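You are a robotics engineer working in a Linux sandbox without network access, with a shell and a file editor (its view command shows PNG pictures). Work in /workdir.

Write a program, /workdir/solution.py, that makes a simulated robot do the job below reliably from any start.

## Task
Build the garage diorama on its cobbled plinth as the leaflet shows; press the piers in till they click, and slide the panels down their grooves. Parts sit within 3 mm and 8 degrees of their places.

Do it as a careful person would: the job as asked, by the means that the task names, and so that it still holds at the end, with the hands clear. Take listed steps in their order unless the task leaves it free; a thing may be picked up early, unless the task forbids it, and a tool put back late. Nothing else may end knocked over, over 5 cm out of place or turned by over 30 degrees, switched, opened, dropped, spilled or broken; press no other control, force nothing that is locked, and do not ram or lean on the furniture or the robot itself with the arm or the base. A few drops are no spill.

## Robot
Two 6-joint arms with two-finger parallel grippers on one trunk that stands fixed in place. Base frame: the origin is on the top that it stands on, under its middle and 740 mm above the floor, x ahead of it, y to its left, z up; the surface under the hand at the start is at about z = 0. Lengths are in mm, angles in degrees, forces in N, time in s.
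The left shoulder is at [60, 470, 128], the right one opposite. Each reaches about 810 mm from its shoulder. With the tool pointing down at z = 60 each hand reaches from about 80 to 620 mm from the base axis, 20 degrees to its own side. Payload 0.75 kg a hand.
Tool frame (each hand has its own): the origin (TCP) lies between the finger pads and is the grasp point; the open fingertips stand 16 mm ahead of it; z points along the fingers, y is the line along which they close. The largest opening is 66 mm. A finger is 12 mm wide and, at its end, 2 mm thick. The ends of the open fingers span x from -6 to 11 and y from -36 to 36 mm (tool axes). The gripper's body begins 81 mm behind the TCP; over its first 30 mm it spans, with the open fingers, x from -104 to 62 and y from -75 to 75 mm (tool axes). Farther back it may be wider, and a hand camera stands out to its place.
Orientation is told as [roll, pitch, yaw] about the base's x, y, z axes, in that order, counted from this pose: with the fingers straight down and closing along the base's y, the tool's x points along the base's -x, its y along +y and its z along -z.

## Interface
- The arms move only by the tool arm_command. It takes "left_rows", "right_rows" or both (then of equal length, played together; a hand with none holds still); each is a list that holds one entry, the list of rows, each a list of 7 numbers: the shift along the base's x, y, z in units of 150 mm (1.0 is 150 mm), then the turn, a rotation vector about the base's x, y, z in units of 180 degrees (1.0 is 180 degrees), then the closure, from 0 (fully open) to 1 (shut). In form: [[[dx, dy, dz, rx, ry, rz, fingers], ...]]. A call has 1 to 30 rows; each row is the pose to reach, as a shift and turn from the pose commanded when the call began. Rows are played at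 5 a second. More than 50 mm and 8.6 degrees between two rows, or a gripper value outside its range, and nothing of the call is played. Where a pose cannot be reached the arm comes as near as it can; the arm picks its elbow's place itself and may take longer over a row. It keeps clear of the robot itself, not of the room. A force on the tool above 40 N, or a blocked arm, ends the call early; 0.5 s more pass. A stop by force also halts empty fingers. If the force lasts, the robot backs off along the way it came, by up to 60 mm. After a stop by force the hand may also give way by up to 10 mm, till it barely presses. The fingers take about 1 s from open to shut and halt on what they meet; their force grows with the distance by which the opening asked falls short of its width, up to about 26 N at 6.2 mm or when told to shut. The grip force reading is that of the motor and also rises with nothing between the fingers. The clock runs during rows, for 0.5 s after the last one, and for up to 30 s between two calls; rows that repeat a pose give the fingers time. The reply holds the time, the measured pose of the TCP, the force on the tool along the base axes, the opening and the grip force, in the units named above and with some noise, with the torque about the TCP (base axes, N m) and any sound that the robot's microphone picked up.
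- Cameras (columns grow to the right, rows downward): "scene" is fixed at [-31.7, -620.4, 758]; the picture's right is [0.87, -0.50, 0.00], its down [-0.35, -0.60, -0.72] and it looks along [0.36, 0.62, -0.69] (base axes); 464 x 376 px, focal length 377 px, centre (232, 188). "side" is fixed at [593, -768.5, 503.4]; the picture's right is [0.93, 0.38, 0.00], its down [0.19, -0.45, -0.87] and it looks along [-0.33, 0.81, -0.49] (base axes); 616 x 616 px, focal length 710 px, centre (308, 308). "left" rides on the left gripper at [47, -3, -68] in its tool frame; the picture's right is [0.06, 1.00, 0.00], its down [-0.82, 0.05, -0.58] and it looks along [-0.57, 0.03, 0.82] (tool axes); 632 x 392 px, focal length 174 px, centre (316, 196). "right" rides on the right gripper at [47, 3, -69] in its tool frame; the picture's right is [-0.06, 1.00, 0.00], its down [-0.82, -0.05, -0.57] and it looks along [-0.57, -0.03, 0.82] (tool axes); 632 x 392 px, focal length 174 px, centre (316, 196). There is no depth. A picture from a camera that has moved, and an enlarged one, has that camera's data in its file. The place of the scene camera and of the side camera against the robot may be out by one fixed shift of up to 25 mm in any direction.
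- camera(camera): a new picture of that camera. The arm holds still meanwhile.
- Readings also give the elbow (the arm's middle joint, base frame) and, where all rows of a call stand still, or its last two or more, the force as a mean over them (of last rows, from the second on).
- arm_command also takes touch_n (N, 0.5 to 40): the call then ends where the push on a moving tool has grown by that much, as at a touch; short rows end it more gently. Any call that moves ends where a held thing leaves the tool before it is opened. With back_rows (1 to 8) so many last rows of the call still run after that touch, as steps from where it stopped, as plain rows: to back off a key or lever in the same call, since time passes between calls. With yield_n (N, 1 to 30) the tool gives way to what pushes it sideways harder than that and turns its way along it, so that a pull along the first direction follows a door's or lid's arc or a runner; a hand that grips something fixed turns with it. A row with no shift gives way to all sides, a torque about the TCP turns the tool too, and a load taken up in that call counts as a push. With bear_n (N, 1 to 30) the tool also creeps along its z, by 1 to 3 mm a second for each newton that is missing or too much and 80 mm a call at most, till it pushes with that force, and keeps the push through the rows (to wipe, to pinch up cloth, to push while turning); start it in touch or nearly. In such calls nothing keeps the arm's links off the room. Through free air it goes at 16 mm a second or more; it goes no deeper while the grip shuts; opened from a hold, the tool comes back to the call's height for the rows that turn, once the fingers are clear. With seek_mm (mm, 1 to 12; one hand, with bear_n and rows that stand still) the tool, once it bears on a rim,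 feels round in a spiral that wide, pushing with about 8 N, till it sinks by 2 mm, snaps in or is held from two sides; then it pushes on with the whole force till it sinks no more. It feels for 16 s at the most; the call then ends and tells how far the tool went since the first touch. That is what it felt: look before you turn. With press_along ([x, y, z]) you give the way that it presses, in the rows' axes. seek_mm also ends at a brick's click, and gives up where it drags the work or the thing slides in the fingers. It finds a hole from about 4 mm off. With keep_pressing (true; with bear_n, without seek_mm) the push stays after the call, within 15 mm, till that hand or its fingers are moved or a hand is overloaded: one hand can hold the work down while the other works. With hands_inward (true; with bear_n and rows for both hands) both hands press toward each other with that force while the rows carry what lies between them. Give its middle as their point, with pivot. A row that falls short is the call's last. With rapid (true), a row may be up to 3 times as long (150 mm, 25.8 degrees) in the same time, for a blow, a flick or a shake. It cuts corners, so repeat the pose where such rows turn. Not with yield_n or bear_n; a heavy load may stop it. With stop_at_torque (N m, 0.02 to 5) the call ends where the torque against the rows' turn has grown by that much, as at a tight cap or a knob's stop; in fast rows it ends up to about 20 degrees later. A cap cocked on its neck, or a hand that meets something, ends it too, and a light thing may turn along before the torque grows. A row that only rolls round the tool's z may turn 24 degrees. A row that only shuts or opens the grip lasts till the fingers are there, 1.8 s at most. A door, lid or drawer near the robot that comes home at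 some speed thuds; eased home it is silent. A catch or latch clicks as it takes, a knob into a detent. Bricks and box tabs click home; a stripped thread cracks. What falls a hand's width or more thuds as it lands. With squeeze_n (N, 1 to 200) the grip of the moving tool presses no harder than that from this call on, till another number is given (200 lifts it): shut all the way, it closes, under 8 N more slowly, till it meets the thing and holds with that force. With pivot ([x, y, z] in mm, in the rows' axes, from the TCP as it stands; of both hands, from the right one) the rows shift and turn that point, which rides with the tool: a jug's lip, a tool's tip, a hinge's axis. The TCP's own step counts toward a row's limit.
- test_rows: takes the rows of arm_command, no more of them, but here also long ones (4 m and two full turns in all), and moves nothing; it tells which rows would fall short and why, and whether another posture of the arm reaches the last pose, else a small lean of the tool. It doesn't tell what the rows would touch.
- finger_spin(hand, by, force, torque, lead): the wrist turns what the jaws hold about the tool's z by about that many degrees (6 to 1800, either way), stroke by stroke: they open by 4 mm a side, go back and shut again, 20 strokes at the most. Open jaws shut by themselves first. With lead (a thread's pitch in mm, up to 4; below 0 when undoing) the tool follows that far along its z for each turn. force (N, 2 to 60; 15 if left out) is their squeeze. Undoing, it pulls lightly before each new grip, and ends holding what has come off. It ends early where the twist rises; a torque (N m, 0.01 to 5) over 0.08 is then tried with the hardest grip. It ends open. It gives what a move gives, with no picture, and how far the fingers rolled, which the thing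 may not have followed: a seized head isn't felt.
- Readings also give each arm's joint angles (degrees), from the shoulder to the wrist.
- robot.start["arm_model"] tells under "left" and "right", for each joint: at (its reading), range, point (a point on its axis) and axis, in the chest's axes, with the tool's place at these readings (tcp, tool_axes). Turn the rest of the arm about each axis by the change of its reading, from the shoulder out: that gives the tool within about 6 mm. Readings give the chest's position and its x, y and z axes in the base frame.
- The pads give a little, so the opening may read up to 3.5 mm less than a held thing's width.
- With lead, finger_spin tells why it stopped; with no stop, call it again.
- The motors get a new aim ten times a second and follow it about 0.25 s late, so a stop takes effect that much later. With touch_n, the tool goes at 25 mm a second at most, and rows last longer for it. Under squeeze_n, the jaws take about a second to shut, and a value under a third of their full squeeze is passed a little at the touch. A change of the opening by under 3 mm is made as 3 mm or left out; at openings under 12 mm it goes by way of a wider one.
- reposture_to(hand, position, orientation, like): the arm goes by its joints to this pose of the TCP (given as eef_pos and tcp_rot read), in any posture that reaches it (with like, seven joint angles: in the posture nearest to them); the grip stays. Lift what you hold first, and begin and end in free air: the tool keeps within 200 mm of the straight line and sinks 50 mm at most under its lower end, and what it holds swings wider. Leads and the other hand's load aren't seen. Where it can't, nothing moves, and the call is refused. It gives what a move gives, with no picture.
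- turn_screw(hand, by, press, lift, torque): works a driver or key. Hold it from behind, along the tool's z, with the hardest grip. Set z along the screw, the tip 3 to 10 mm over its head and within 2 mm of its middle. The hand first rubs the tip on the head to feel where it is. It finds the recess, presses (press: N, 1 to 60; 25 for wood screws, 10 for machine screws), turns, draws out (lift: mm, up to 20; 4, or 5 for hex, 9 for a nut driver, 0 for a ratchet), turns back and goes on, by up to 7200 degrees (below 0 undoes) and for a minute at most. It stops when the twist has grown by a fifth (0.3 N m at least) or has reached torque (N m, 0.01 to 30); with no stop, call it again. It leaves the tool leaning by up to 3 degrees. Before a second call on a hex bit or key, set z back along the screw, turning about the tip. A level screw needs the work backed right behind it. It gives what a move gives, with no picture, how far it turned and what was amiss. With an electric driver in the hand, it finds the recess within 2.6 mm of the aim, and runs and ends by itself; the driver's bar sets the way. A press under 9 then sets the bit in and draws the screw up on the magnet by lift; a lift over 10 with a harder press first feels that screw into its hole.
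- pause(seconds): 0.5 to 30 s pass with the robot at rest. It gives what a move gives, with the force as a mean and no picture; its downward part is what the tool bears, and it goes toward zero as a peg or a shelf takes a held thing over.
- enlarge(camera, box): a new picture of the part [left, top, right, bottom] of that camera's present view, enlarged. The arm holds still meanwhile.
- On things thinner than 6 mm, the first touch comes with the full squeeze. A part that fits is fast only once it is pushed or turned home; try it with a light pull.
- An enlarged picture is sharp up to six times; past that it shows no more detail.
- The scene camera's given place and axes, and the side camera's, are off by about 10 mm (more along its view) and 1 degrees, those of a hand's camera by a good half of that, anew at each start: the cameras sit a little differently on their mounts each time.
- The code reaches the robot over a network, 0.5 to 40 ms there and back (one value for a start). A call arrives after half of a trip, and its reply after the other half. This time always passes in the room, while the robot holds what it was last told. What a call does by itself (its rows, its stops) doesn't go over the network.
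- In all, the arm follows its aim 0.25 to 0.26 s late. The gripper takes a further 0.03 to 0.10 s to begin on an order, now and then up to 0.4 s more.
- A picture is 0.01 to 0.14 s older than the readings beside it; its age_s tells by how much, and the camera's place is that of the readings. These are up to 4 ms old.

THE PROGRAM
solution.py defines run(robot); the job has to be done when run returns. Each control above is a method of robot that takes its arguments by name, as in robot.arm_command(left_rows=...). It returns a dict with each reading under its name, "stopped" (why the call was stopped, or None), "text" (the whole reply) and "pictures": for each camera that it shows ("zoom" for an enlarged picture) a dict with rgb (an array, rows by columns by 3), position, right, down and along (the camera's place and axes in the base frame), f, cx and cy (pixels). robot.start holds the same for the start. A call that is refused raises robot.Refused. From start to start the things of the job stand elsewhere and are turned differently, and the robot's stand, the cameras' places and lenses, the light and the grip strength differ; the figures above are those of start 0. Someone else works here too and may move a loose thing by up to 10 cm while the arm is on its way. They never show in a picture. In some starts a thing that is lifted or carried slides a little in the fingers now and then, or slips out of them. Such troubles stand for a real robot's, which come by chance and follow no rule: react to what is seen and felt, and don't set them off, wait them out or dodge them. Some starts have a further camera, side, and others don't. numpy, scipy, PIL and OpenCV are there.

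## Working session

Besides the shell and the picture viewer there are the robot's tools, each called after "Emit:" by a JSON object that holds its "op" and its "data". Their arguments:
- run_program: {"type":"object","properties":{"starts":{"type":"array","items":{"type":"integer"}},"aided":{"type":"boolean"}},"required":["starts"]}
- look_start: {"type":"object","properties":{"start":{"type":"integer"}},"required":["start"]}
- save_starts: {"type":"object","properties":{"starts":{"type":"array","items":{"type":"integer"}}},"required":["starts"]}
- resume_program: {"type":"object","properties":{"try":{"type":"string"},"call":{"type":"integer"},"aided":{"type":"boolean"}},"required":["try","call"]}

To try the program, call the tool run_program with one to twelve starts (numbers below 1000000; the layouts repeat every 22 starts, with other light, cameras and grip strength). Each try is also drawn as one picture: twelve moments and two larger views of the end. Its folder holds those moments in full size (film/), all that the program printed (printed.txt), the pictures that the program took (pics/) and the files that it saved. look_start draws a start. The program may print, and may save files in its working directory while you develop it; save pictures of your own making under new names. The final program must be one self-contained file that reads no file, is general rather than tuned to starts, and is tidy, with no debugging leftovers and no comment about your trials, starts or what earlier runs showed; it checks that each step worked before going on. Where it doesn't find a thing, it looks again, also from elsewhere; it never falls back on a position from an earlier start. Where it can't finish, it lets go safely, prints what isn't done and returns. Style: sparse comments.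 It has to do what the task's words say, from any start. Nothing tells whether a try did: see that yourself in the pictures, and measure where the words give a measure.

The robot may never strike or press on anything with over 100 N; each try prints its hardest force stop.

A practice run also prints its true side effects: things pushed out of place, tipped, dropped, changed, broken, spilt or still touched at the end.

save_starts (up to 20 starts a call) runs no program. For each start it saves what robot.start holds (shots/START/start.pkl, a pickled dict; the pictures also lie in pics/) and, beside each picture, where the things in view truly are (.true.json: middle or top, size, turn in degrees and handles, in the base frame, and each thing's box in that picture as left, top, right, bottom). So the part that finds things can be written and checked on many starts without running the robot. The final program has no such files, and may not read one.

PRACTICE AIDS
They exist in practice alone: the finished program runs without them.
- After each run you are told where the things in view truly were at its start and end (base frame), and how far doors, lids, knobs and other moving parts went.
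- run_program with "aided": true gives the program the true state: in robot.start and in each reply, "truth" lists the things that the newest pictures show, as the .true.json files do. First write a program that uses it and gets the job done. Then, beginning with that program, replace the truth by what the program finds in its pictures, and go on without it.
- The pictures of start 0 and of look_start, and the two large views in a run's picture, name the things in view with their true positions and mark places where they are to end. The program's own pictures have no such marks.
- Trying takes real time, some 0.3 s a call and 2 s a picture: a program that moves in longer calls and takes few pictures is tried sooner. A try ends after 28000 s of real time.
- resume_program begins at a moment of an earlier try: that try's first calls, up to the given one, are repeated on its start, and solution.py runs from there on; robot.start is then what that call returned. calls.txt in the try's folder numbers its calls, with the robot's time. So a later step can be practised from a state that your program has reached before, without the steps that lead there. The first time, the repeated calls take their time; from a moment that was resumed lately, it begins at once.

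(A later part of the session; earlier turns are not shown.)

```bash
cd /workdir && cat src/m5_find.py src/m6_plan.py
```

```text
VOXEL = np.array([3.0, 3.0, 4.0])
FIELD = np.array([[-380.0, -520.0], [260.0, 520.0]])


class Evidence:
    """For each paint and each cell of space, the share of the views that show that paint there."""

    def __init__(self, views, area=FIELD):
        self.low = np.r_[area[0], 2.0]
        self.size = np.r_[(area[1] - area[0]) // VOXEL[:2], 37].astype(int)
        cells = self.low + np.indices([*self.size[:2], 1]).reshape(3, *self.size[:2]).transpose(1, 2, 0) * VOXEL
        sums = np.zeros((self.size[2], *self.size[:2], 7), np.float32)
        for view in views:
            clear = view.clear[..., None]
            image = np.dstack([likeness(view, view.blurred(0.6))[..., :HOLE] * clear, clear])
            parts = np.ascontiguousarray(image[..., :4]), np.ascontiguousarray(image[..., 4:])
            level = ((cells - view.T[:3, 3]) @ view.T[:3, :3]).astype(np.float32)
            for k, total in enumerate(sums):
                p = level + np.float32(k * VOXEL[2] * view.T[2, :3])
                uv = p[..., :2] / np.maximum(p[..., 2:], 1) * np.float32(view.f) + view.c.astype(np.float32)
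                weight = (p[..., 2:] > 30) * 1e4 / (np.einsum("ijk,ijk->ij", p, p)[..., None] + 2e4)
                total += weight * np.dstack([cv2.remap(part, uv, None, cv2.INTER_LINEAR) for part in parts])
        self.share = (sums[..., :-1] / (sums[..., -1:] + 0.03)).transpose(3, 1, 2, 0)

    def at(self, paints, points):
        i, j, k = np.moveaxis(np.clip(np.rint((points - self.low) / VOXEL).astype(int), 0, self.size - 1), -1, 0)
        return self.share[paints, i, j, k]

    def spots(self, paint):
        """Places over which the paint stands out."""
        top = self.share[paint].max(2)
        found = (top > 0.45) & (top > ndimage.uniform_filter(top, 15) + 0.08)
        return self.low[:2] + np.argwhere(found) * VOXEL[:2]


@functools.lru_cache(None)
def probes(kind):
    """Points in and beside a part, each with a paint and a weight for or against it."""
    main = kind.paints[kind.paints < PALE][0]
    points = kind.filled(2.0, 8.0)
    outside = kind.outside(points)
    paints = np.where((outside < 0).any(1), kind.paints[::-1][(outside[:, ::-1] < 0).argmax(1)], ANY)
    away = outside[:, kind.paints == main].min(1)
    groups = [(paints == main, main, 1), ((away > 3) & (away < 8) & (paints != main) & (points[:, 2] > 0), main, -1),
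              ((away < 0) & np.isin(paints, (ANY, GREEN)), main, -0.3), (paints == GREEN, GREEN, 0.3)]
    if kind is YARD_WALL:
        beside = outside[:, kind.paints == PALE].min(1)
        groups += [(paints == PALE, PALE, 0.4), ((beside > 3) & (beside < 8) & (points[:, 2] > 33), PALE, -0.4)]
    if kind is ROOF:
        groups += [(paints == PALE, PALE, 0.5), (paints == SLATE, SLATE, 0.5), (paints == SLATE, PALE, -0.5)]
    chance, rows = np.random.default_rng(0), []
    for members, paint, weight in groups:
        chosen = chance.permutation(points[members])[:int(90 * abs(weight))]
        rows += [[*point, paint, weight / len(chosen)] for point in chosen]
    rows = np.array(rows)
    return main, points[paints == main].mean(0), rows[:, :3], rows[:, 3].astype(int), rows[:, 4]


def floor_at(points, plinth):
    level = MAT_TOP * (np.abs(points[..., :2]) < MAT_HALF).all(-1)
    local = (points[..., :2] - plinth.T[:2, 3]) @ plinth.T[:2, :2]
    return np.where((np.abs(local) < PLINTH.solids[1][0][-1, :2]).all(-1), PLINTH_TOP, level)


def showing(thing, views, count):
    """The views that show most of a thing from nearby."""
    corners = apply(thing.T, thing.shape.corners[::len(thing.shape.corners) // 16 + 1])

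    def worth(view):
        offset = corners - view.T[:3, 3]
        clear = view.hand.shape.cast(view.hand.T, view.T[:3, 3], unit(offset))[0] > norm(offset)
        return (clear & view.inside(view.project(corners))).mean() ** 2 * view.f / norm(offset).mean()

    return sorted(views, key=worth, reverse=True)[:count]


def resting_spread(thing, plinth, shift, turn):
    """How far off a resting part may be, in mm and degrees; one that lies or overhangs may also lean."""
    uneven = np.ptp(floor_at(apply(thing.T, thing.shape.corners), plinth)) > 0
    lean = 3.0 if uneven else 1.5 if thing.lying else 0.5
    return [shift, shift, 2.0 if uneven else 0.4, lean, lean, turn]


def find_plinth(evidence, views, shape=PLINTH):
    level = evidence.share[PALE, :, :, int((PLINTH_TOP - evidence.low[2]) / VOXEL[2])]
    cells = evidence.low[:2] + np.indices(level.shape).transpose(1, 2, 0) * VOXEL[:2]
    top = ndimage.binary_opening(ndimage.binary_fill_holes((level > 0.5) & (np.abs(cells) < MAT_HALF).all(2)), iterations=3)
    labels, count = ndimage.label(top)
    if not count:
        return None
    middle, size, angle = cv2.minAreaRect(cells[labels == np.bincount(labels[top]).argmax()].astype(np.float32))
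    guesses = [Thing(shape, pose([*middle, 0], rot_z((angle + 90 * (size[0] > size[1]) + turn) * DEG))) for turn in (0, 180)]
    best = max((fit(guess, showing(guess, views, 6), [6, 6, 0.3, 0.1, 0.1, 2]) for guess in guesses), key=lambda t: t.fit)
    return best if best.fit > 0.4 else None


def guesses_for(kind, evidence, plinth, taken, count):
    """The resting poses of a part that agree best with the evidence."""
    main, heart, points, paints, weights = probes(kind)
    spots, found = evidence.spots(main), []
    spots = spots[~taken.ravel()[map_index(spots)]]
    floors = floor_at(spots, plinth)
    for rest in kind.rests if len(spots) else []:
        turns = kind.turns if rest[2, 2] > 0.5 else 1
        for yaw in np.arange(0, 360 / turns, 7.5 if kind.radius > 35 else 15) * DEG:
            R = rot_z(yaw) @ rest
            origins = np.c_[spots - (R @ heart)[:2], floors - (kind.corners @ R[2]).min()]
            rough = evidence.at(paints[::6], origins[:, None] + points[::6] @ R.T) @ weights[::6]
            origins = origins[np.argsort(-rough)[:150]]
            scores = evidence.at(paints, origins[:, None] + points @ R.T) @ weights
            found += [(score, origin, R) for score, origin in zip(scores, origins) if score > 0.15]
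    chosen = []
    for score, origin, R in sorted(found, key=lambda f: -f[0]):
        T = pose(origin, R)
        if len(chosen) < count and not any(norm(apply(T, kind.middle) - other.middle) < 0.3 * kind.radius + 8
                                           and R[:, 2] @ other.T[:3, 2] > 0.5 for other in chosen):
            chosen.append(Thing(kind, T))
            chosen[-1].evidence = score
    return chosen


def overlap(a, b, share=0.25, margin=2):
    """Whether two things would stand in each other."""
    if norm(a.middle - b.middle) > a.shape.radius + b.shape.radius:
        return False
    a, b = sorted((a, b), key=lambda t: t.shape.radius)
    points = a.shape.filled(3.0)
    points = points[a.shape.outside(points).min(1) < 0]
    return (b.shape.outside(apply(inv(b.T) @ a.T, points)).min(1) < margin).mean() > share


def best_turn(thing, turns, views, spread, others, **options):
    """Fits a part at several turns about the middle of its main paint, and keeps the best."""
    heart = apply(thing.T, probes(thing.shape)[1])
    tries = [Thing(thing.shape, nudged(thing.T, np.r_[0, 0, 0, 0, 0, turn * DEG], heart)) for turn in turns]
    return max((fit(t, views, spread, others, **options) for t in tries), key=lambda t: t.fit)


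def fit_guess(guess, views, plinth, known):
    """Fits a part whose turn the evidence leaves in doubt."""
    kind, others = guess.shape, [plinth, *known]
    spread, turns = resting_spread(guess, plinth, 3, 7), [0]
    if guess.lying:
        turns = [0, -20, 20]
    elif kind.turns < 24 and np.ptp(kind.corners[:, 1]) < 30:
        turns = np.arange(0, 360 / kind.turns, 22.5)
    tries = []
    for aside in (0, -7, 7):
        start = Thing(kind, guess.T @ pose(aside * (Y if guess.lying else X)))
        rough = best_turn(start, turns, views, spread, others, levels=(1,))
        tries.append(best_turn(rough, [0, 180] if guess.lying else [0], views, spread, others, levels=(0.5, 0, 0)))
        if not 0.15 < tries[0].fit < 0.36:
            break
    part = max(tries, key=lambda thing: thing.fit)
    part.evidence = guess.evidence
    return part


def find_parts(wanted, evidence, views, plinth, known, least):
    """Looks for the wanted kinds of parts, beside the known things."""
    rivals, found, taken = [], [], covered(known, 3)
    for kind in dict.fromkeys(wanted):
        for guess in guesses_for(kind, evidence, plinth, taken, 2 * wanted.count(kind) + 4):
            if not any(overlap(guess, other) for other in known) and not overlap(guess, plinth, 0.1, -1.5):
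                rivals.append(fit_guess(guess, showing(guess, views, 4), plinth, known))
    for rival in sorted(rivals, key=lambda t: -t.fit - 0.3 * t.evidence):
        spare = wanted.count(rival.shape) > sum(other.shape is rival.shape for other in found)
        if spare and rival.fit > least and not any(overlap(rival, other) for other in found):
            found.append(rival)
    return found


MAP_LOW, MAP_CELL, MAP_SIZE = np.array([-540.0, -780.0]), 1.5, (640, 1040)
MARGINS = (1.5, 4.0, 9.0, 18.0)
FINGER_COSTS, BODY_COSTS, TRAVEL_COSTS = (np.inf, 0.4, 0.1, 0), (np.inf, np.inf, 1.0, 0.3), (np.inf, 20, 4, 0.5)
PAD_MIDDLE, FINGERTIP = 2.3, 16.0
ARM_BASE = Shape([turned([(230, 0), (230, 50)], HAND_PAINT), turned([(170, 0), (170, 240)], HAND_PAINT)])
MAST = Shape([turned([(105, 0), (105, 45)], HAND_PAINT), turned([(70, 0), (70, 900)], HAND_PAINT)])


def map_points():
    return MAP_LOW + np.indices(MAP_SIZE).transpose(1, 2, 0) * MAP_CELL


def map_index(points):
    cells = np.clip(((points[..., :2] - MAP_LOW) / MAP_CELL + 0.5).astype(np.int32), 0, np.array(MAP_SIZE) - 1)
    return cells[..., 0] * MAP_SIZE[1] + cells[..., 1]


def disc(radius):
    return cv2.getStructuringElement(cv2.MORPH_ELLIPSE, (2 * round(radius / MAP_CELL) + 1,) * 2)


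def bare_ground(views):
    """Where some view shows the bare mat or the bare table."""
    points = map_points()[::2, ::2]
    beyond = (np.abs(points) - MAT_HALF).max(2)
    points, bare = np.dstack([points, MAT_TOP * (beyond < 0)]), np.abs(beyond) < 4
    for view in views:
        clear = view.clear[..., None] > 0.9
        masks = cv2.erode((np.dstack(mat_and_wood(view)) & clear).astype(np.uint8), np.ones((3, 3)))
        seen = cv2.remap(masks, view.project(points).astype(np.float32), None, cv2.INTER_NEAREST)
        bare |= (np.where(beyond < 0, seen[..., 0], seen[..., 1]) > 0) & (unit(points - view.T[:3, 3])[..., 2] < -0.3)
    return cv2.morphologyEx(bare.astype(np.uint8).repeat(2, 0).repeat(2, 1), cv2.MORPH_CLOSE, disc(3)) > 0


class Terrain:
    """The height of all that stands on the table, widened by several margins."""

    def __init__(self, things, ground):
        height = ground.copy()
        for thing in things:
            corners = apply(thing.T, thing.shape.corners)
            low, high = (divmod(map_index(p), MAP_SIZE[1]) for p in (corners.min(0) - 2, corners.max(0) + 2))
            patch = height[low[0]:high[0] + 1, low[1]:high[1] + 1]
            points = MAP_LOW + (np.indices(patch.shape).reshape(2, -1).T + low) * MAP_CELL
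            eye = np.r_[thing.middle[:2], 1e5]
            rays = unit(np.c_[points, np.zeros(len(points))] - eye)
            np.maximum(patch, (eye[2] + thing.shape.cast(thing.T, eye, rays)[0] * rays[:, 2]).reshape(patch.shape), patch)
        self.levels = [(cv2.dilate(height, disc(margin)) + margin).ravel() for margin in MARGINS]

    def cost(self, poses, points, prices):
        """For each pose, the price of the least margin that the points fall within."""
        world = np.einsum("nij,pj->npi", poses[:, :3, :3].astype(np.float32), points.astype(np.float32), optimize=True)
        world += poses[:, None, :3, 3].astype(np.float32)
        index, cost, near = map_index(world), np.zeros(len(poses)), np.arange(len(poses))
        for level, price in zip(self.levels[::-1], prices[::-1]):
            near = near[(world[near, :, 2] < level[index[near]]).any(1)]
            cost[near] = price
        return cost

    def hand_cost(self, poses, opening):
        fingers, body = hand_points(opening)
        cost = self.cost(poses, body, BODY_COSTS)
        free = cost < np.inf
        cost[free] += self.cost(poses[free], fingers, FINGER_COSTS)
        return cost


@functools.lru_cache(None)
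def hand_points(opening):
    """Points on the fingers, and points on and in the rest of the hand."""
    fingers, body = (Shape(solids) for solids in (hand_shape(opening).solids[:2], hand_shape(opening).solids[2:]))
    inner = body.filled(22.0)
    return (np.r_[fingers.corners, fingers.marks[::4, 0]],
            np.r_[body.corners, body.marks[::4, 0], inner[body.outside(inner).min(1) < 0]])


class Grasps:
    """The ways to hold a kind of part, as poses of the tool in the part's frame."""

    def __init__(self, kind):
        rows = []
        for across, width, point, least, most in kind.holds:
            opening = int(max(width, min(np.ptp(kind.corners @ across), 22)) + 13)
            closed = np.concatenate(hand_points(round(width)))
            for lean, beyond in itertools.product(np.arange(-most, most + 1, 7.5 if most > 60 else 5), (7.5, 4.5)):
                R = pointing(math.atan2(-across[0], across[1]), lean * DEG)
                G = pose(point - R @ [PAD_MIDDLE, 0, FINGERTIP - beyond], R)
                if abs(lean) >= least and kind.outside(apply(G, closed)).min() > -1.3:
                    rows.append((G, width, opening, 0.4 * (beyond < 5)))
        self.poses, self.widths, self.openings, self.costs = (np.array(column) for column in zip(*rows))
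        self.turns = np.array([pose(R=rot_z(2 * math.pi * k / kind.turns)) for k in range(kind.turns)])
        self.kind = kind

    def headroom(self, T, tools):
        """How far the tool must rise for its fingertips to clear the part."""
        return np.maximum(apply(T, self.kind.corners)[:, 2].max() - tools[..., 2, 3] + FINGERTIP + 8, 22)

    def prices(self, arm, T, terrain, rise=0.0, fussy=1.0):
        """The cost of each grasp of a part at T, for each of the part's like turns."""
        tools = T @ self.turns[:, None] @ self.poses
        above = tools.copy()
        above[..., 2, 3] += np.maximum(self.headroom(T, tools), rise)
        lean = np.arccos(np.clip(-tools[..., 2, 2], -1, 1)) / DEG
        askew = np.abs(tools[..., 2, 1])
        cost = np.maximum(fussy * arm.strain(tools), arm.strain(above)) + fussy * (lean / 60) ** 2
        cost += self.costs / 2 + 6 * askew
        cost += 0.5 * np.maximum(tools[..., 2, 0], 0)
        cost[(lean > 76) | (askew > askew.min(0).max() + 0.1) | (askew > 0.6)] = np.inf
        for opening in set(self.openings):
            these = (cost < np.inf) & (self.openings == opening)
            cost[these] += terrain.hand_cost(tools[these], opening)
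        return cost


grasps_of = functools.lru_cache(None)(Grasps)


class Move:
    """One arm's carrying of a part to a pose, with the tool at grasp in the part's frame."""

    def __init__(self, arm, grasps, index, turn, target, final):
        self.arm, self.target, self.final = arm, target, final
        self.grasp, self.turn = grasps.poses[index], turn
        self.width, self.opening = grasps.widths[index], grasps.openings[index]
        self.key = arm.name, index


def plan(arms, part, goal, entry, terrain, stations, avoid=()):
    """The first move of the cheapest way to bring a part to its goal, if need be by setting it down between."""
    grasps = grasps_of(part.shape)

    def prices(T, *more):
        table = np.array([grasps.prices(arm, T, terrain, *more) for arm in arms])
        for name, index in avoid:
            table[[arm.name for arm in arms].index(name), :, index] += 1.5
        return table.min(1), table.argmin(1)

    (source, source_turn), stops = prices(part.T), [(goal, *prices(goal, entry + 14, 2.0))]
    onward, toll = stops[0][1][None], 2 + 0.012 * part.shape.slenderness ** 2
    if (source + onward).min() > toll + 0.5:
        stops += [(T, *prices(T)) for T in stations()]
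        costs = np.array([cost for _, cost, _ in stops])
        onward = np.where(np.arange(len(stops))[:, None, None] == 0, costs, np.inf)
        for _ in range(3):
            onward[1:] = costs[1:] + (costs[1:] + onward.min(0)).min((1, 2), keepdims=True) + toll
    total = source + onward
    stop, side, index = np.unravel_index(total.argmin(), total.shape)
    if total.min() == np.inf:
        return None
    T, _, turn = stops[stop]
    move = Move(arms[side], grasps, index, grasps.turns[source_turn[side, index]], T @ grasps.turns[turn[side, index]], stop == 0)
    move.cost = total.min()
    return move


def travel(arm, q, terrain):
    """Moves up, across and down to joint positions, with the hand and its load clear of the terrain."""
    points = np.concatenate([*hand_points(round(arm.opening)), arm.load])
    ends = np.array([arm.tool(), arm.tool(q)])
    options = []
    for height in (-1, 30, 70, 120, 180):
        top = ends[:, 2, 3].max() + height if height > 0 else 0
        stops = [arm.q, arm.raised(arm.q, top - ends[0, 2, 3]), arm.raised(q, top - ends[1, 2, 3]), q]
        path = [p for a, b in zip(stops, stops[1:]) if b is not a for p in arm.sweep(a, b)]
        poses = np.array([arm.tool(a + (b - a) * k / 3) for a, b in zip([arm.q, *path], path) for k in (1, 2, 3)])
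        aside = norm((poses[:, None] - ends)[..., :2, [0, 2, 3]] * [60, 100, 1]).max(-1).min(1) > 5
        cost = terrain.cost(poses[aside], points, TRAVEL_COSTS).max(initial=0)
        options.append((cost + height / 200, path))
        if cost == 0:
            break
    cost, path = min(options, key=lambda option: option[0])
    if cost == np.inf:
        raise Trouble("the %s arm finds no free way" % arm.name)
    arm.follow(path)


def sight(eyes, lens, clear, points):
    """For cameras and points: how well each is seen, and from which of six sides."""
    local = np.einsum("npi,nij->npj", points - eyes[:, None, :3, 3], eyes[:, :3, :3])
    uv = local[..., :2] / np.maximum(local[..., 2:], 1) * lens.f + lens.c
    u, v = np.moveaxis(np.clip(uv, 0, lens.size - 1).astype(int), -1, 0)
    way = unit(points - eyes[:, None, :3, 3])
    worth = lens.inside(uv, 6) * clear[v, u] * np.minimum(200 / norm(local), 1.2) * np.clip(-way[..., 2] * 2.5 - 0.5, 0, 1)
    worth *= np.clip(0.4 + 1.5 * norm(way[..., :2]), 0, 1)
    return worth, (np.arctan2(way[..., 1], way[..., 0]) * 3 / math.pi % 6).astype(int) % 6


def viewpoints(arm, points, terrain, views, count):
    """Joint positions from which the hand's camera adds most to what the views show of some points."""
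    seen, index = np.zeros((len(points), 6)), np.arange(len(points))
    for view in views:
        worth, side = (a[0] for a in sight(view.T[None], view, view.clear, points))
        seen[index, side] = np.maximum(seen[index, side], worth)
    low, high = np.maximum(points.min(0)[:2] - 130, FIELD[0]), np.minimum(points.max(0)[:2] + 130, FIELD[1])
    turns = [pointing(yaw * DEG, tilt * DEG) for yaw in range(0, 360, 45) for tilt in (0, 25)]
    poses = np.array([pose((x, y, z), R) for x in np.arange(low[0], high[0], 65) for y in np.arange(low[1], high[1], 65)
                      for z in (150, 190) for R in turns])
    poses = poses[arm.strain(poses) < 1]
    poses = poses[terrain.cost(poses, np.concatenate([*hand_points(66), arm.load]), TRAVEL_COSTS) == 0]
    arm.lens.T, arm.lens.hand = arm.mount, Thing(hand_shape(66), np.eye(4))
    worth, side = sight(poses @ arm.mount, arm.lens, arm.lens.clear, points)
    chosen = []
    for _ in range(count if len(poses) else 0):
        gain = np.maximum(worth - seen[index, side], 0)
        best = (np.exp(-seen.sum(1)) * (1 - np.exp(-gain))).sum(1).argmax()
        if gain[best].max() > 0.1:
            seen[index, side[best]] += gain[best]
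            chosen.append(arm.joints_for(poses[best]))
    tour = [arm.q]
    while chosen:
        tour.append(chosen.pop(int(norm(np.array(chosen) - tour[-1]).argmin())))
    return tour[1:]
```

```bash
cd /workdir && cat src/m7_bench.py
```

```text
# Places of the left hand over the mat (x, y, z, yaw, tilt, roll); the right hand mirrors them.
SURVEY = [(0, 300, 170, 0, 0, 0), (40, 260, 150, -60, 10, 10), (10, 330, 160, 70, -10, 0), (-40, 200, 210, -130, 0, -10),
          (-150, 230, 170, -100, 20, 0), (-190, 90, 170, -170, -10, 10), (-130, 130, 170, 30, -15, 0),
          (-80, 100, 150, 0, 25, -10), (30, 100, 140, -45, 0, 0), (-20, 20, 160, -80, 15, 15), (60, 30, 150, -45, 30, 0),
          (70, 160, 150, -150, -10, -10), (90, 280, 140, -90, -10, 0)]
REST = (-90, 400, 230, 0, 0, 0)


def over_mat(arm, x, y, z, yaw, tilt, roll):
    return arm.solve(pose([x, -arm.side * y, z], pointing(-arm.side * yaw * DEG, tilt * DEG, -arm.side * roll * DEG)))


def covered(things, margin):
    """The map's cells within a margin of some things."""
    mask = np.zeros(MAP_SIZE, np.uint8)
    for thing in things:
        cells = np.rint((apply(thing.T, thing.shape.corners)[:, :2] - MAP_LOW) / MAP_CELL).astype(np.int32)
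        cv2.fillConvexPoly(mask, cv2.convexHull(cells[:, ::-1].copy()), 1)
    return cv2.dilate(mask, disc(margin)) > 0


class Bench:
    """The arms, and what is known of the table."""

    def __init__(self, robot):
        self.arms = [Arm(robot, name) for name in ("left", "right")]
        self.busy = self.plinth = None
        self.fixtures, self.loose, self.built = [], [], []
        self.bare = np.zeros(MAP_SIZE, bool)
        self.floor = np.float32(MAT_TOP) * (np.abs(map_points()) < MAT_HALF).all(2)
        self.ground = self.floor

    def things(self, without=None):
        return [thing for thing in [self.plinth, *self.built, *self.loose] if thing and thing is not without]

    def terrain(self, without=None, wary=True):
        return Terrain(self.fixtures + self.things(without), self.ground if wary else self.floor)

    def missing(self):
        kinds = [place.kind for place in PLACES]
        for part in self.loose + self.built:
            kinds.remove(part.shape)
        return kinds

    def unlatched(self):
        """How many of the built piers have been heard to pop out of their click."""
        return sum(part.shape.clicks for part in self.built) - sum(arm.clicks for arm in self.arms)

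    def use(self, arm):
        """Takes the other arm out of the way."""
        other = self.busy
        if other not in (arm, None):
            travel(other, over_mat(other, *REST), self.terrain(wary=False))
        self.busy = arm

    def survey(self):
        """Calibrates both arms on the mat, then finds the plinth and the parts."""
        for arm in self.arms:
            arm.lens.grey = arm.grey = mat_colour([arm.lens], arm.grey)
        to_mat, views = inv(find_mat([arm.lens for arm in self.arms])), []
        for arm in self.arms:
            arm.base = to_mat @ arm.base
            arm.relax()
            arm.swing(over_mat(arm, *REST))
        for arm in self.arms:
            own = []
            for stop in SURVEY:
                arm.swing(over_mat(arm, *stop))
                own.append(arm.look())
            arm.grey = mat_colour(own, arm.grey)
            arm.calibrate([arm.place(view) for view in own])
            arm.swing(over_mat(arm, *REST))
            views += own
        feet = [arm.base[:3, 3] * [1, 1, 0] for arm in self.arms]
        trunk = (feet[0] + feet[1]) / 2 - SHOULDER[0] * unit(np.cross(feet[0] - feet[1], Z))
        self.fixtures = [Thing(ARM_BASE, pose(foot)) for foot in feet] + [Thing(MAST, pose(trunk))]
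        self.plinth = find_plinth(Evidence(views, np.array([-MAT_HALF, MAT_HALF])), views)
        self.map_ground(views)
        self.search(FIELD, views, 3)
        if not self.plinth:
            raise Trouble("the plinth is not to be seen")
        self.map_ground(views)

    def map_ground(self, views):
        """Marks what is neither bare nor a known thing: low stands on the mat, and anything beside it."""
        self.bare |= bare_ground(views)
        unknown = ~self.bare & ~covered(self.things() + self.fixtures, 16)
        unknown = cv2.morphologyEx(unknown.astype(np.uint8), cv2.MORPH_OPEN, disc(3))
        depth = MAP_CELL * cv2.distanceTransform(unknown * (self.floor == 0), cv2.DIST_L2, 3)
        self.ground = self.floor + np.maximum(9 * unknown, np.minimum(4 * depth, 20 + 2 * depth)).astype(np.float32)

    def look_over(self, points, views, count, enlarged=False):
        """Adds views of some points, each from the arm that is nearer to them."""
        terrain = self.terrain()
        distances = np.array([norm(points - arm.base[:3, 3]) for arm in self.arms])
        for arm, distance in sorted(zip(self.arms, distances), key=lambda pair: pair[0] is not self.busy):
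            near = points[distance <= distances.min(0)]
            for q in viewpoints(arm, near, terrain, views, math.ceil(count * len(near) / len(points))) if len(near) else []:
                self.use(arm)
                arm.closure = float(len(arm.load) > 0)
                travel(arm, q, terrain)
                views.append(arm.look_at(points) if enlarged else arm.look())
        return views

    def search(self, area, views, rounds):
        """Looks over an area from more and more places till no part is missing."""
        for _ in range(rounds):
            points = map_points()[::8, ::8]
            unknown = ~bare_ground(views) & ~covered(self.things() + self.fixtures, 10)
            unknown = cv2.morphologyEx(unknown.astype(np.uint8), cv2.MORPH_OPEN, disc(3))
            wide = cv2.morphologyEx(unknown, cv2.MORPH_OPEN, disc(45)) * (self.ground > 60) * bool(views)
            open_to = cv2.dilate(unknown & ~cv2.dilate(wide, disc(20)), disc(6))[::8, ::8] > 0
            points = points[open_to & ((points > area[0]) & (points < area[1])).all(2)]
            if len(points):
                self.look_over(np.c_[points, np.full(len(points), 25.0)], views, 4 + int(np.ptp(area, axis=0).prod() / 6e4))
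            evidence = Evidence(views, area)
            self.plinth = self.plinth or find_plinth(evidence, views)
            if self.plinth:
                self.loose += find_parts(self.missing(), evidence, views, self.plinth, self.fixtures + self.built + self.loose)
            if not self.missing():
                return

    def find_again(self, part, arm):
        """Looks for a part that has gone astray, where it was and under the hand."""
        self.loose.remove(part)
        spots = np.array([part.middle[:2], arm.tool()[:2, 3]])
        self.search(np.clip([spots.min(0) - 150, spots.max(0) + 150], *FIELD), [], 2)

    def assembly(self, parts):
        """The plinth with some parts on it, as one thing."""
        T = self.plinth.T
        solids = [(apply(inv(T) @ part.T, corners), paint) for part in parts for corners, paint in part.shape.solids]
        return Thing(Shape(PLINTH.solids + solids), T)

    def move_plinth(self, T, focus):
        """Slides the plinth and all on it along the mat, to agree with T at the focus."""
        twist = gap(T @ inv(self.plinth.T) @ pose(focus), pose(focus)) * [1, 1, 0, 0, 0, 1]
        for thing in [self.plinth, *self.built]:
            thing.T = nudged(thing.T, twist, focus)

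    def track(self, views, focus, others):
        """Follows the plinth, which slides a little as parts go in; gives its pose as the views show it, if they do."""
        piers = [part for part in self.built if part.shape.clicks]
        seen = fit(self.assembly(piers), views, [1.8, 1.8, 0.5, 0.15, 0.15, 0.6],
                   [thing for thing in others if thing not in [self.plinth, *piers]], pose(focus))
        if seen.fit > 0.3:
            self.move_plinth(seen.T, focus)
            return seen.T

    def find_plinth_again(self):
        views = self.look_over(apply(self.plinth.T, PLINTH.filled(40.0, 30.0) * [1, 1, 0]) + PLINTH_TOP * Z, [], 6)
        area = np.clip(self.plinth.T[:2, 3] + [[-250, -300], [250, 300]], *FIELD)
        seen = find_plinth(Evidence(views, area), views, self.assembly(self.built).shape)
        if seen:
            self.move_plinth(seen.T, seen.T[:3, 3])

    def stations(self, part, terrain):
        """Free and level places to stand or lay a part on: some that both arms reach, and some near it."""
        kind, found = part.shape, []
        level = (self.bare & (self.floor > 0)) | covered([self.plinth, part], 2)
        spots = np.array(list(itertools.product(range(-150, 151, 15), range(-405, 406, 15))), float)
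        turns = [rot_z(yaw * DEG) for yaw in range(0, 360 // kind.turns, 30)]
        turns += [rot_z(yaw * DEG) @ kind.rests[1] for yaw in range(0, 360, 45) if part.lying and kind.rests[1:]]
        for R in turns:
            foot = kind.filled(5.0, 4.0) @ R.T
            foot = foot[foot[:, 2] < foot[:, 2].min() + 1] * [1, 1, 0]
            floors, rise = floor_at(spots, self.plinth), -(kind.corners @ R[2]).min()
            points = foot + np.c_[spots, floors][:, None]
            free = (level.ravel()[map_index(points)] & (floor_at(points, self.plinth) == points[..., 2])).all(1)
            free &= terrain.cost(np.array([pose(p) for p in np.c_[spots, floors + 9.5]]), foot, (1, 1, 1, 0)) == 0
            free[free] = PLINTH.outside(apply(inv(self.plinth.T), points[free]) - Z)[..., 2:].min((1, 2), initial=1) > 0
            places = np.c_[spots, floors + rise][free]
            for distance in (np.max([norm(places - arm.base[:3, 3]) for arm in self.arms], 0), norm(places - part.middle)):
                for _ in range(6 if R[2, 2] > 0.5 else 3):
                    if distance.min(initial=np.inf) < np.inf:
                        found.append(pose(places[distance.argmin()], R))
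                        distance[norm(places - found[-1][:3, 3]) < 44] = np.inf
        return found
```

```bash
cd /workdir && cat src/m8_carry.py src/m9_job.py
```

```text
LIFTING_JOINT = np.eye(6)[1]
PINCH, TIPS = pose([PAD_MIDDLE, 0, 9]), np.array([PAD_MIDDLE, 0, FINGERTIP])
# How far off a part may sit in the fingers, in mm and degrees along the tool's axes.
GRASPED, HELD, SLIPPED = [0.9, 0.4, 0.7, 0.3, 0.8, 0.7], [0.35, 0.25, 0.35, 0.25, 1.0, 0.5], [2.5, 0.4, 2.5, 0.3, 5.0, 0.7]


class Rethink(Trouble):
    """A part has been seen to need another plan."""


def around(kind, T, margin):
    return (apply(T, kind.corners) + margin * BOTH_WAYS[:, None]).reshape(-1, 3)


class Carry:
    """A part's way from where it rests to its goal, in the fingers of one arm."""

    def __init__(self, bench, part, move):
        self.bench, self.part, self.move = bench, part, move
        self.arm, self.kind, self.goal, self.final = move.arm, part.shape, move.target, move.final
        self.others = bench.things(part)
        self.hold, self.clearest, self.unlatched = None, 0.0, bench.unlatched()

    def perform(self, entries):
        self.take()
        if self.final:
            self.bring(entries[0] + 14)
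            if not self.sight_seat() and self.kind is not ROOF:
                self.bench.find_plinth_again()
                self.goal = self.bench.plinth.T @ self.move.seat
                self.bring(entries[0] + 14)
                self.sight_seat()
            self.insert(entries)
        else:
            self.bring(14)
            self.stand()
        self.let_go()
        self.confirm()

    @property
    def axes(self):
        """Level axes that are turned like the goal."""
        return rot_z(math.atan2(-self.goal[0, 1], self.goal[1, 1]))

    def offset(self):
        """Where the held part is, seen from its goal."""
        return (gap(self.arm.tool() @ self.hold, self.goal).reshape(2, 3) @ self.axes).ravel()

    def height(self):
        return self.offset()[2]

    def tool_for(self, height, miss=(0, 0, 0)):
        return nudged(self.goal, np.r_[self.axes @ [miss[0], miss[1], height], 0, 0, miss[2]]) @ inv(self.hold)

    def headroom(self, tool):
        return grasps_of(self.kind).headroom(self.part.T, tool)

    def approach(self):
        """Goes over the part and makes sure of its place; gives the tool's pose for the grasp."""
        arm, part, move = self.arm, self.part, self.move
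        self.bench.use(arm)
        arm.closure = 1 - move.opening / FULL_OPENING
        tool = part.T @ move.turn @ move.grasp
        travel(arm, arm.solve(shifted(tool, self.headroom(tool) * Z)), self.bench.terrain(wary=move.wary))
        if abs(arm.opening - move.opening) > 3:
            arm.grip(move.opening)
        seen = best_turn(part, [0, 180] if part.lying else [0], [arm.look_at(apply(part.T, self.kind.corners))],
                         resting_spread(part, self.bench.plinth, 1.2, 70 / self.kind.radius), self.others)
        if seen.fit < 0.2:
            raise Trouble("the %s has moved" % self.kind.name)
        turned_round, part.T = seen.T[:3, 2] @ part.T[:3, 2] < 0, seen.T
        if turned_round:
            raise Rethink("the %s lies the other way round" % self.kind.name)
        return part.T @ move.turn @ move.grasp

    def take(self):
        arm, tool = self.arm, self.approach()
        arm.line(tool, step=10)
        arm.settle(tool, within=FINE * [2.4, 1.8, 1, 2, 2, 3], axes=tool[:3, :3], tries=8, free=False)
        arm.grip(0)
        if abs(arm.opening + 1 - self.move.width) > 2:
            raise Trouble("the fingers miss the %s" % self.kind.name)
        # Closing centres and squares the part between the pads, and leaves the rest of the error.
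        error = gap(inv(tool) @ arm.tool(), np.eye(4)) * [1, 0, 1, 0, 1, 0]
        self.note_hold(inv(self.move.grasp @ nudged(np.eye(4), error)))
        self.lift_out()
        self.measure()

    def lift_out(self):
        """Raises the part clear of what it stands in."""
        points = around(self.kind, self.arm.tool() @ self.hold, 1)
        rim = self.bench.terrain(self.part, False).levels[0][map_index(points)].max()
        self.arm.lift(max(rim + 8 - points[:, 2].min(), 24))

    def note_hold(self, hold):
        self.hold = hold
        self.arm.load = np.zeros((0, 3)) if hold is None else apply(hold, np.r_[self.kind.corners, self.kind.marks[::3, 0]])

    def check_hold(self):
        if self.arm.opening < max(self.move.width - 3.4, 1.5):
            self.note_hold(None)
            raise Trouble("the %s has slipped out" % self.kind.name)

    def measure(self):
        """Finds how the part sits in the fingers; gives how far it has shifted there."""
        self.check_hold()
        tool = self.arm.tool()
        T, pinch = tool @ self.hold, tool @ PINCH
        views = [self.arm.look_at(around(self.kind, T, 6))]

        def refined(turn, *spreads):
            thing = Thing(self.kind, nudged(T, np.r_[0, 0, 0, turn * DEG * pinch[:3, 1]], pinch[:3, 3]))
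            for spread in spreads:
                fit(thing, views, spread, self.others, pinch)
            return thing

        seen = refined(0, HELD if self.clearest else GRASPED)
        for turns, enough in (([0], 0.88), ([-12, 12, -25, 25], 0.7)):
            if seen.fit < enough * (self.clearest or 0.5):
                rival = max((refined(turn, SLIPPED, GRASPED) for turn in turns), key=lambda t: t.fit)
                seen = rival if rival.fit > 1.1 * seen.fit + 0.02 else seen
        self.clearest = max(self.clearest, seen.fit)
        if seen.fit < max(0.35 * self.clearest, 0.15):
            raise Trouble("the %s has turned in the fingers" % self.kind.name)
        self.note_hold(inv(tool) @ seen.T)
        return norm(apply(seen.T, self.kind.corners) - apply(T, self.kind.corners)).max()

    def carry_to(self, height):
        self.bench.use(self.arm)
        travel(self.arm, self.arm.solve(self.tool_for(height)), self.bench.terrain(self.part, self.move.wary))

    def bring(self, height):
        """Carries the part to a height over its goal."""
        for _ in range(3):
            self.carry_to(height)
            if self.measure() < 5:
                break

    def follow_seat(self, views, T):
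        """Corrects the goal by views of the plinth, with the part at T; tells whether they show it."""
        seen = self.bench.track(views, self.goal[:3, 3], [Thing(self.kind, T), *self.others])
        self.goal = (self.bench.plinth.T if seen is None else seen) @ self.move.seat
        return seen is not None

    def sight_seat(self):
        """Looks at what the part is to stand on, from where the arm now is."""
        held = Thing(self.kind, self.arm.tool() @ self.hold)
        views = [self.arm.look(), self.arm.look_at(around(self.kind, self.goal, 25))]
        found = self.follow_seat(views, held.T)
        if self.kind is CHIMNEY:
            roof = next(part for part in self.bench.built if part.shape is ROOF)
            others = [held, *(thing for thing in self.others if thing is not roof)]
            seen = fit(Thing(ROOF, roof.T), views, [1, 1, 0.6, 0.2, 0.2, 0.6], others, self.goal)
            self.goal = seen.T @ inv(roof.T) @ self.bench.plinth.T @ self.move.seat
        return found

    def touch_down(self, spot, entry):
        """Lowers the part by one joint alone, which keeps its line; tells whether it sank past the entry."""
        arm, tip = self.arm, self.hold[:3, 3]
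        across, along, half = self.kind.play
        within = np.r_[0.55 * across, 0.5 * along, 1.2, 0.6 * DEG, 0.6 * DEG, min(0.5 * across / (half + 0.1), 3 * DEG)]
        q = arm.solve(self.tool_for(entry, spot))
        down = LIFTING_JOINT / -arm.jacobian(apply(arm.tool(), tip))[2, 1]
        arm.settle(arm.tool(q - 3.2 * down), tip, within, self.axes)
        arm.send([arm.aim_for(down * (self.height() - entry + 2.5))])
        stalls = 0
        for _ in range(5):
            self.check_hold()
            before = self.height() - entry
            if before < -2.8 or stalls > (across > 1):
                break
            arm.send([arm.aim + down * k for k in (1, 2, 3)])
            stalls += before - (self.height() - entry) < 0.8 and before < 2
        return self.height() - entry < -2.5

    def insert(self, entries):
        """Tries the likeliest spots for each seat, one after another, till the part goes home."""
        across, along, half = self.kind.play

        def fits(miss):
            return (np.abs(miss[..., 0]) + half * np.abs(miss[..., 2]) < across) & (np.abs(miss[..., 1]) < along)

        spots = np.random.default_rng(0).standard_t(4, size=(700, 3)) * [0.55, 0.55, 0.3 * DEG]
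        spots[0] = 0
        near, odds = fits(0.8 * (spots[:, None] - spots)), np.ones(len(spots))
        for entry in entries:
            self.arm.line(self.tool_for(entry + 5), step=5)
            for attempt in range(20):
                sank = self.touch_down(spots[(near @ odds).argmax() if attempt else 0], entry)
                miss = self.offset()[[0, 1, 5]]
                if sank and self.measure() < 3 and (entry > entries[-1] or self.slide(0.3 * miss)):
                    break
                odds[fits(0.9 * (spots - miss))] *= 0.25
                self.arm.lift(entry + 6 - self.height())
                self.measure()
                if attempt % 5 == 4 and self.final:
                    self.sight_seat()
            else:
                raise Trouble("the %s does not go into its seat" % self.kind.name)

    def slide(self, miss):
        """Slides the entered part down and presses it home; a pier must click."""
        arm, height, clicks = self.arm, np.inf, self.kind.clicks and self.final

        def home():
            return self.bench.unlatched() < self.unlatched if clicks else self.height() < 1.3

        while 1.5 < self.height() < height - 1.5:
            height = self.height()
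            if height > 9:
                q = arm.solve(self.tool_for(max(height - 36, -1), miss))
                arm.send([q + arm.lead(q, np.clip((q - arm.q) / (0.3 * DEG), -1, 1))], touch_n=30)
            else:
                arm.line(self.tool_for(-1.5, miss), step=4)
            self.check_hold()
        for push in range(2, 31 if clicks else 15, 4):
            if home() or (push > 12 and self.height() > 4):
                break
            arm.send([arm.aim_for(arm.solve(self.tool_for(self.height() - 1, miss)) - arm.q, push)])
            self.check_hold()
        return home() or (self.height() < 2.2 and not clicks)

    def stand(self):
        """Stands the part on a level place."""
        self.arm.line(self.tool_for(5), step=5)
        self.touch_down(np.zeros(3), 0)

    def let_go(self):
        """Opens the fingers and lifts them clear."""
        arm = self.arm
        if self.hold is not None:
            self.part.T = arm.tool() @ self.hold
        arm.send([arm.aim_for(np.zeros(6))])
        arm.grip(max(self.move.opening, min(arm.opening + 12, FULL_OPENING)))
        self.note_hold(None)
        arm.lift(self.headroom(arm.tool()))

    def give_back(self):
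        """After a mishap, returns what is still in the fingers to where it came from."""
        if self.hold is not None:
            self.goal, self.final = self.part.T, False
            try:
                self.check_hold()
                self.lift_out()
                self.carry_to(24)
                self.measure()
                self.insert([10])
            except Trouble:
                if self.hold is not None:
                    with contextlib.suppress(Trouble):
                        self.arm.line(self.tool_for(0), step=5, touch_n=12)
        with contextlib.suppress(Trouble):
            self.let_go()

    def confirm(self):
        """Checks that the released part stands at its goal, from elsewhere too if in doubt."""
        def seated(thing):
            error = gap(thing.T, self.goal)
            return thing.fit > 0.15 and abs(error[2]) < 2.5 and norm(error[3:5]) < 6 * DEG

        def located(views):
            tries = [fit(Thing(self.kind, shifted(self.goal, up * Z)), views, [1.5, 1.5, 1, 1.5, 1.5, 2], self.others)
                     for up in (0, 4, 8)]
            return max(tries, key=lambda thing: thing.fit * (1 + 0.2 * seated(thing)))

        points = around(self.kind, self.goal, 8)
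        views = [self.arm.look_at(points)]
        if self.final:
            self.follow_seat([self.arm.look(), *views], self.goal)
        seen = located(views)
        if not seated(seen):
            seen = located(self.bench.look_over(points, [], 3, True))
        if seen.fit < 0.15:
            raise Trouble("the %s is not where it was put" % self.kind.name)
        if not seated(seen):
            self.part.T = seen.T
            raise Rethink("the %s does not stand right" % self.kind.name)
        level = (seen.T - self.goal)[:3, 3] * [1, 1, 0]
        self.part.T = self.bench.plinth.T @ self.move.seat if self.final else shifted(self.goal, level)


def press(bench, spot, done, most):
    """Pushes down on a spot with shut fingers, harder and harder till it is done."""
    turns = [pointing(yaw * DEG, lean * DEG) for yaw in range(0, 360, 30) for lean in range(0, 50, 10)]
    tools = np.array([pose(spot + 6 * Z - R @ TIPS, R) for R in turns])
    terrain = bench.terrain(wary=False)
    cost = terrain.hand_cost(tools, 0) + 6 * (1 + tools[:, 2, 2])
    costs = np.array([cost + arm.strain(tools) + 0.7 * (arm is not bench.busy) for arm in bench.arms])
    if costs.min() == np.inf:
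        return
    side, index = np.unravel_index(costs.argmin(), costs.shape)
    arm, tool = bench.arms[side], tools[index]
    bench.use(arm)
    travel(arm, arm.raised(arm.solve(tool), 25), terrain)
    arm.grip(0)
    arm.line(tool, step=8)
    arm.settle(tool, TIPS, FINE * 2.5)
    for push in range(0, most + 1, 4):
        arm.send([arm.aim_for(arm.solve(shifted(tool, -7 * Z)) - arm.q, push)])
        if done():
            break
    arm.lift(30)


def latch_piers(bench, near):
    """Presses the piers home again that have popped out of their click, the nearest first."""
    piers = sorted((part for part in bench.built if part.shape.clicks), key=lambda part: norm(part.middle - near))
    roofs = [part for part in bench.built if part.shape is ROOF]
    for most, pier in itertools.product((8, 20), piers):
        before, spot = bench.unlatched(), apply(pier.T, pier.shape.height * Z)
        if roofs and pier.shape is TALL_PIER:
            spot = apply(roofs[0].T, [0, math.copysign(62, apply(inv(roofs[0].T), spot)[1]), 31])
        if before > 0:
            with contextlib.suppress(Trouble):
                press(bench, spot, lambda: bench.unlatched() < before, most)


def choose(bench, place, avoid):
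    """A part for a place and its next move."""
    if not any(part.shape is place.kind for part in bench.loose):
        bench.search(FIELD, [], 3)
    goal = bench.plinth.T @ place.T
    parts = sorted((part for part in bench.loose if part.shape is place.kind), key=lambda part: norm(part.middle - goal[:3, 3]))
    for wary, part in itertools.product((True, False), parts):
        terrain = bench.terrain(part, wary)
        move = plan(bench.arms, part, goal, place.entries[0], terrain, lambda: bench.stations(part, terrain), avoid)
        if move:
            move.wary, move.seat = wary, inv(bench.plinth.T) @ move.target
            return Carry(bench, part, move)
    raise Trouble("no %s is within reach" % place.kind.name if parts else "no %s is to be seen" % place.kind.name)


def install(bench, place):
    """Brings a part to a place, starting afresh after a mishap."""
    avoid = []
    for _ in range(10):
        carry = choose(bench, place, avoid)
        try:
            carry.perform(place.entries)
        except Rethink:
            continue
        except (Trouble, carry.arm.robot.Refused) as trouble:
            print("Starting the step again, as %s." % trouble)
            avoid.append(carry.move.key)
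            carry.give_back()
            bench.find_again(carry.part, carry.arm)
            continue
        if carry.final:
            bench.loose.remove(carry.part)
            bench.built.append(carry.part)
            latch_piers(bench, carry.part.middle)
            return
    raise Trouble("the %s does not stay in hand or in place" % place.kind.name)


def run(robot):
    bench = Bench(robot)
    try:
        bench.survey()
        for place in PLACES:
            install(bench, place)
    except (Trouble, robot.Refused) as trouble:
        print("Stopped, as %s." % trouble)
    with contextlib.suppress(Trouble, robot.Refused):
        bench.use(None)
    undone = [place.kind.name for place in PLACES[len(bench.built):]] + ["a pier's click"] * bench.unlatched()
    print("Not done: %s." % ", ".join(undone) if undone else "The diorama is built.")
```

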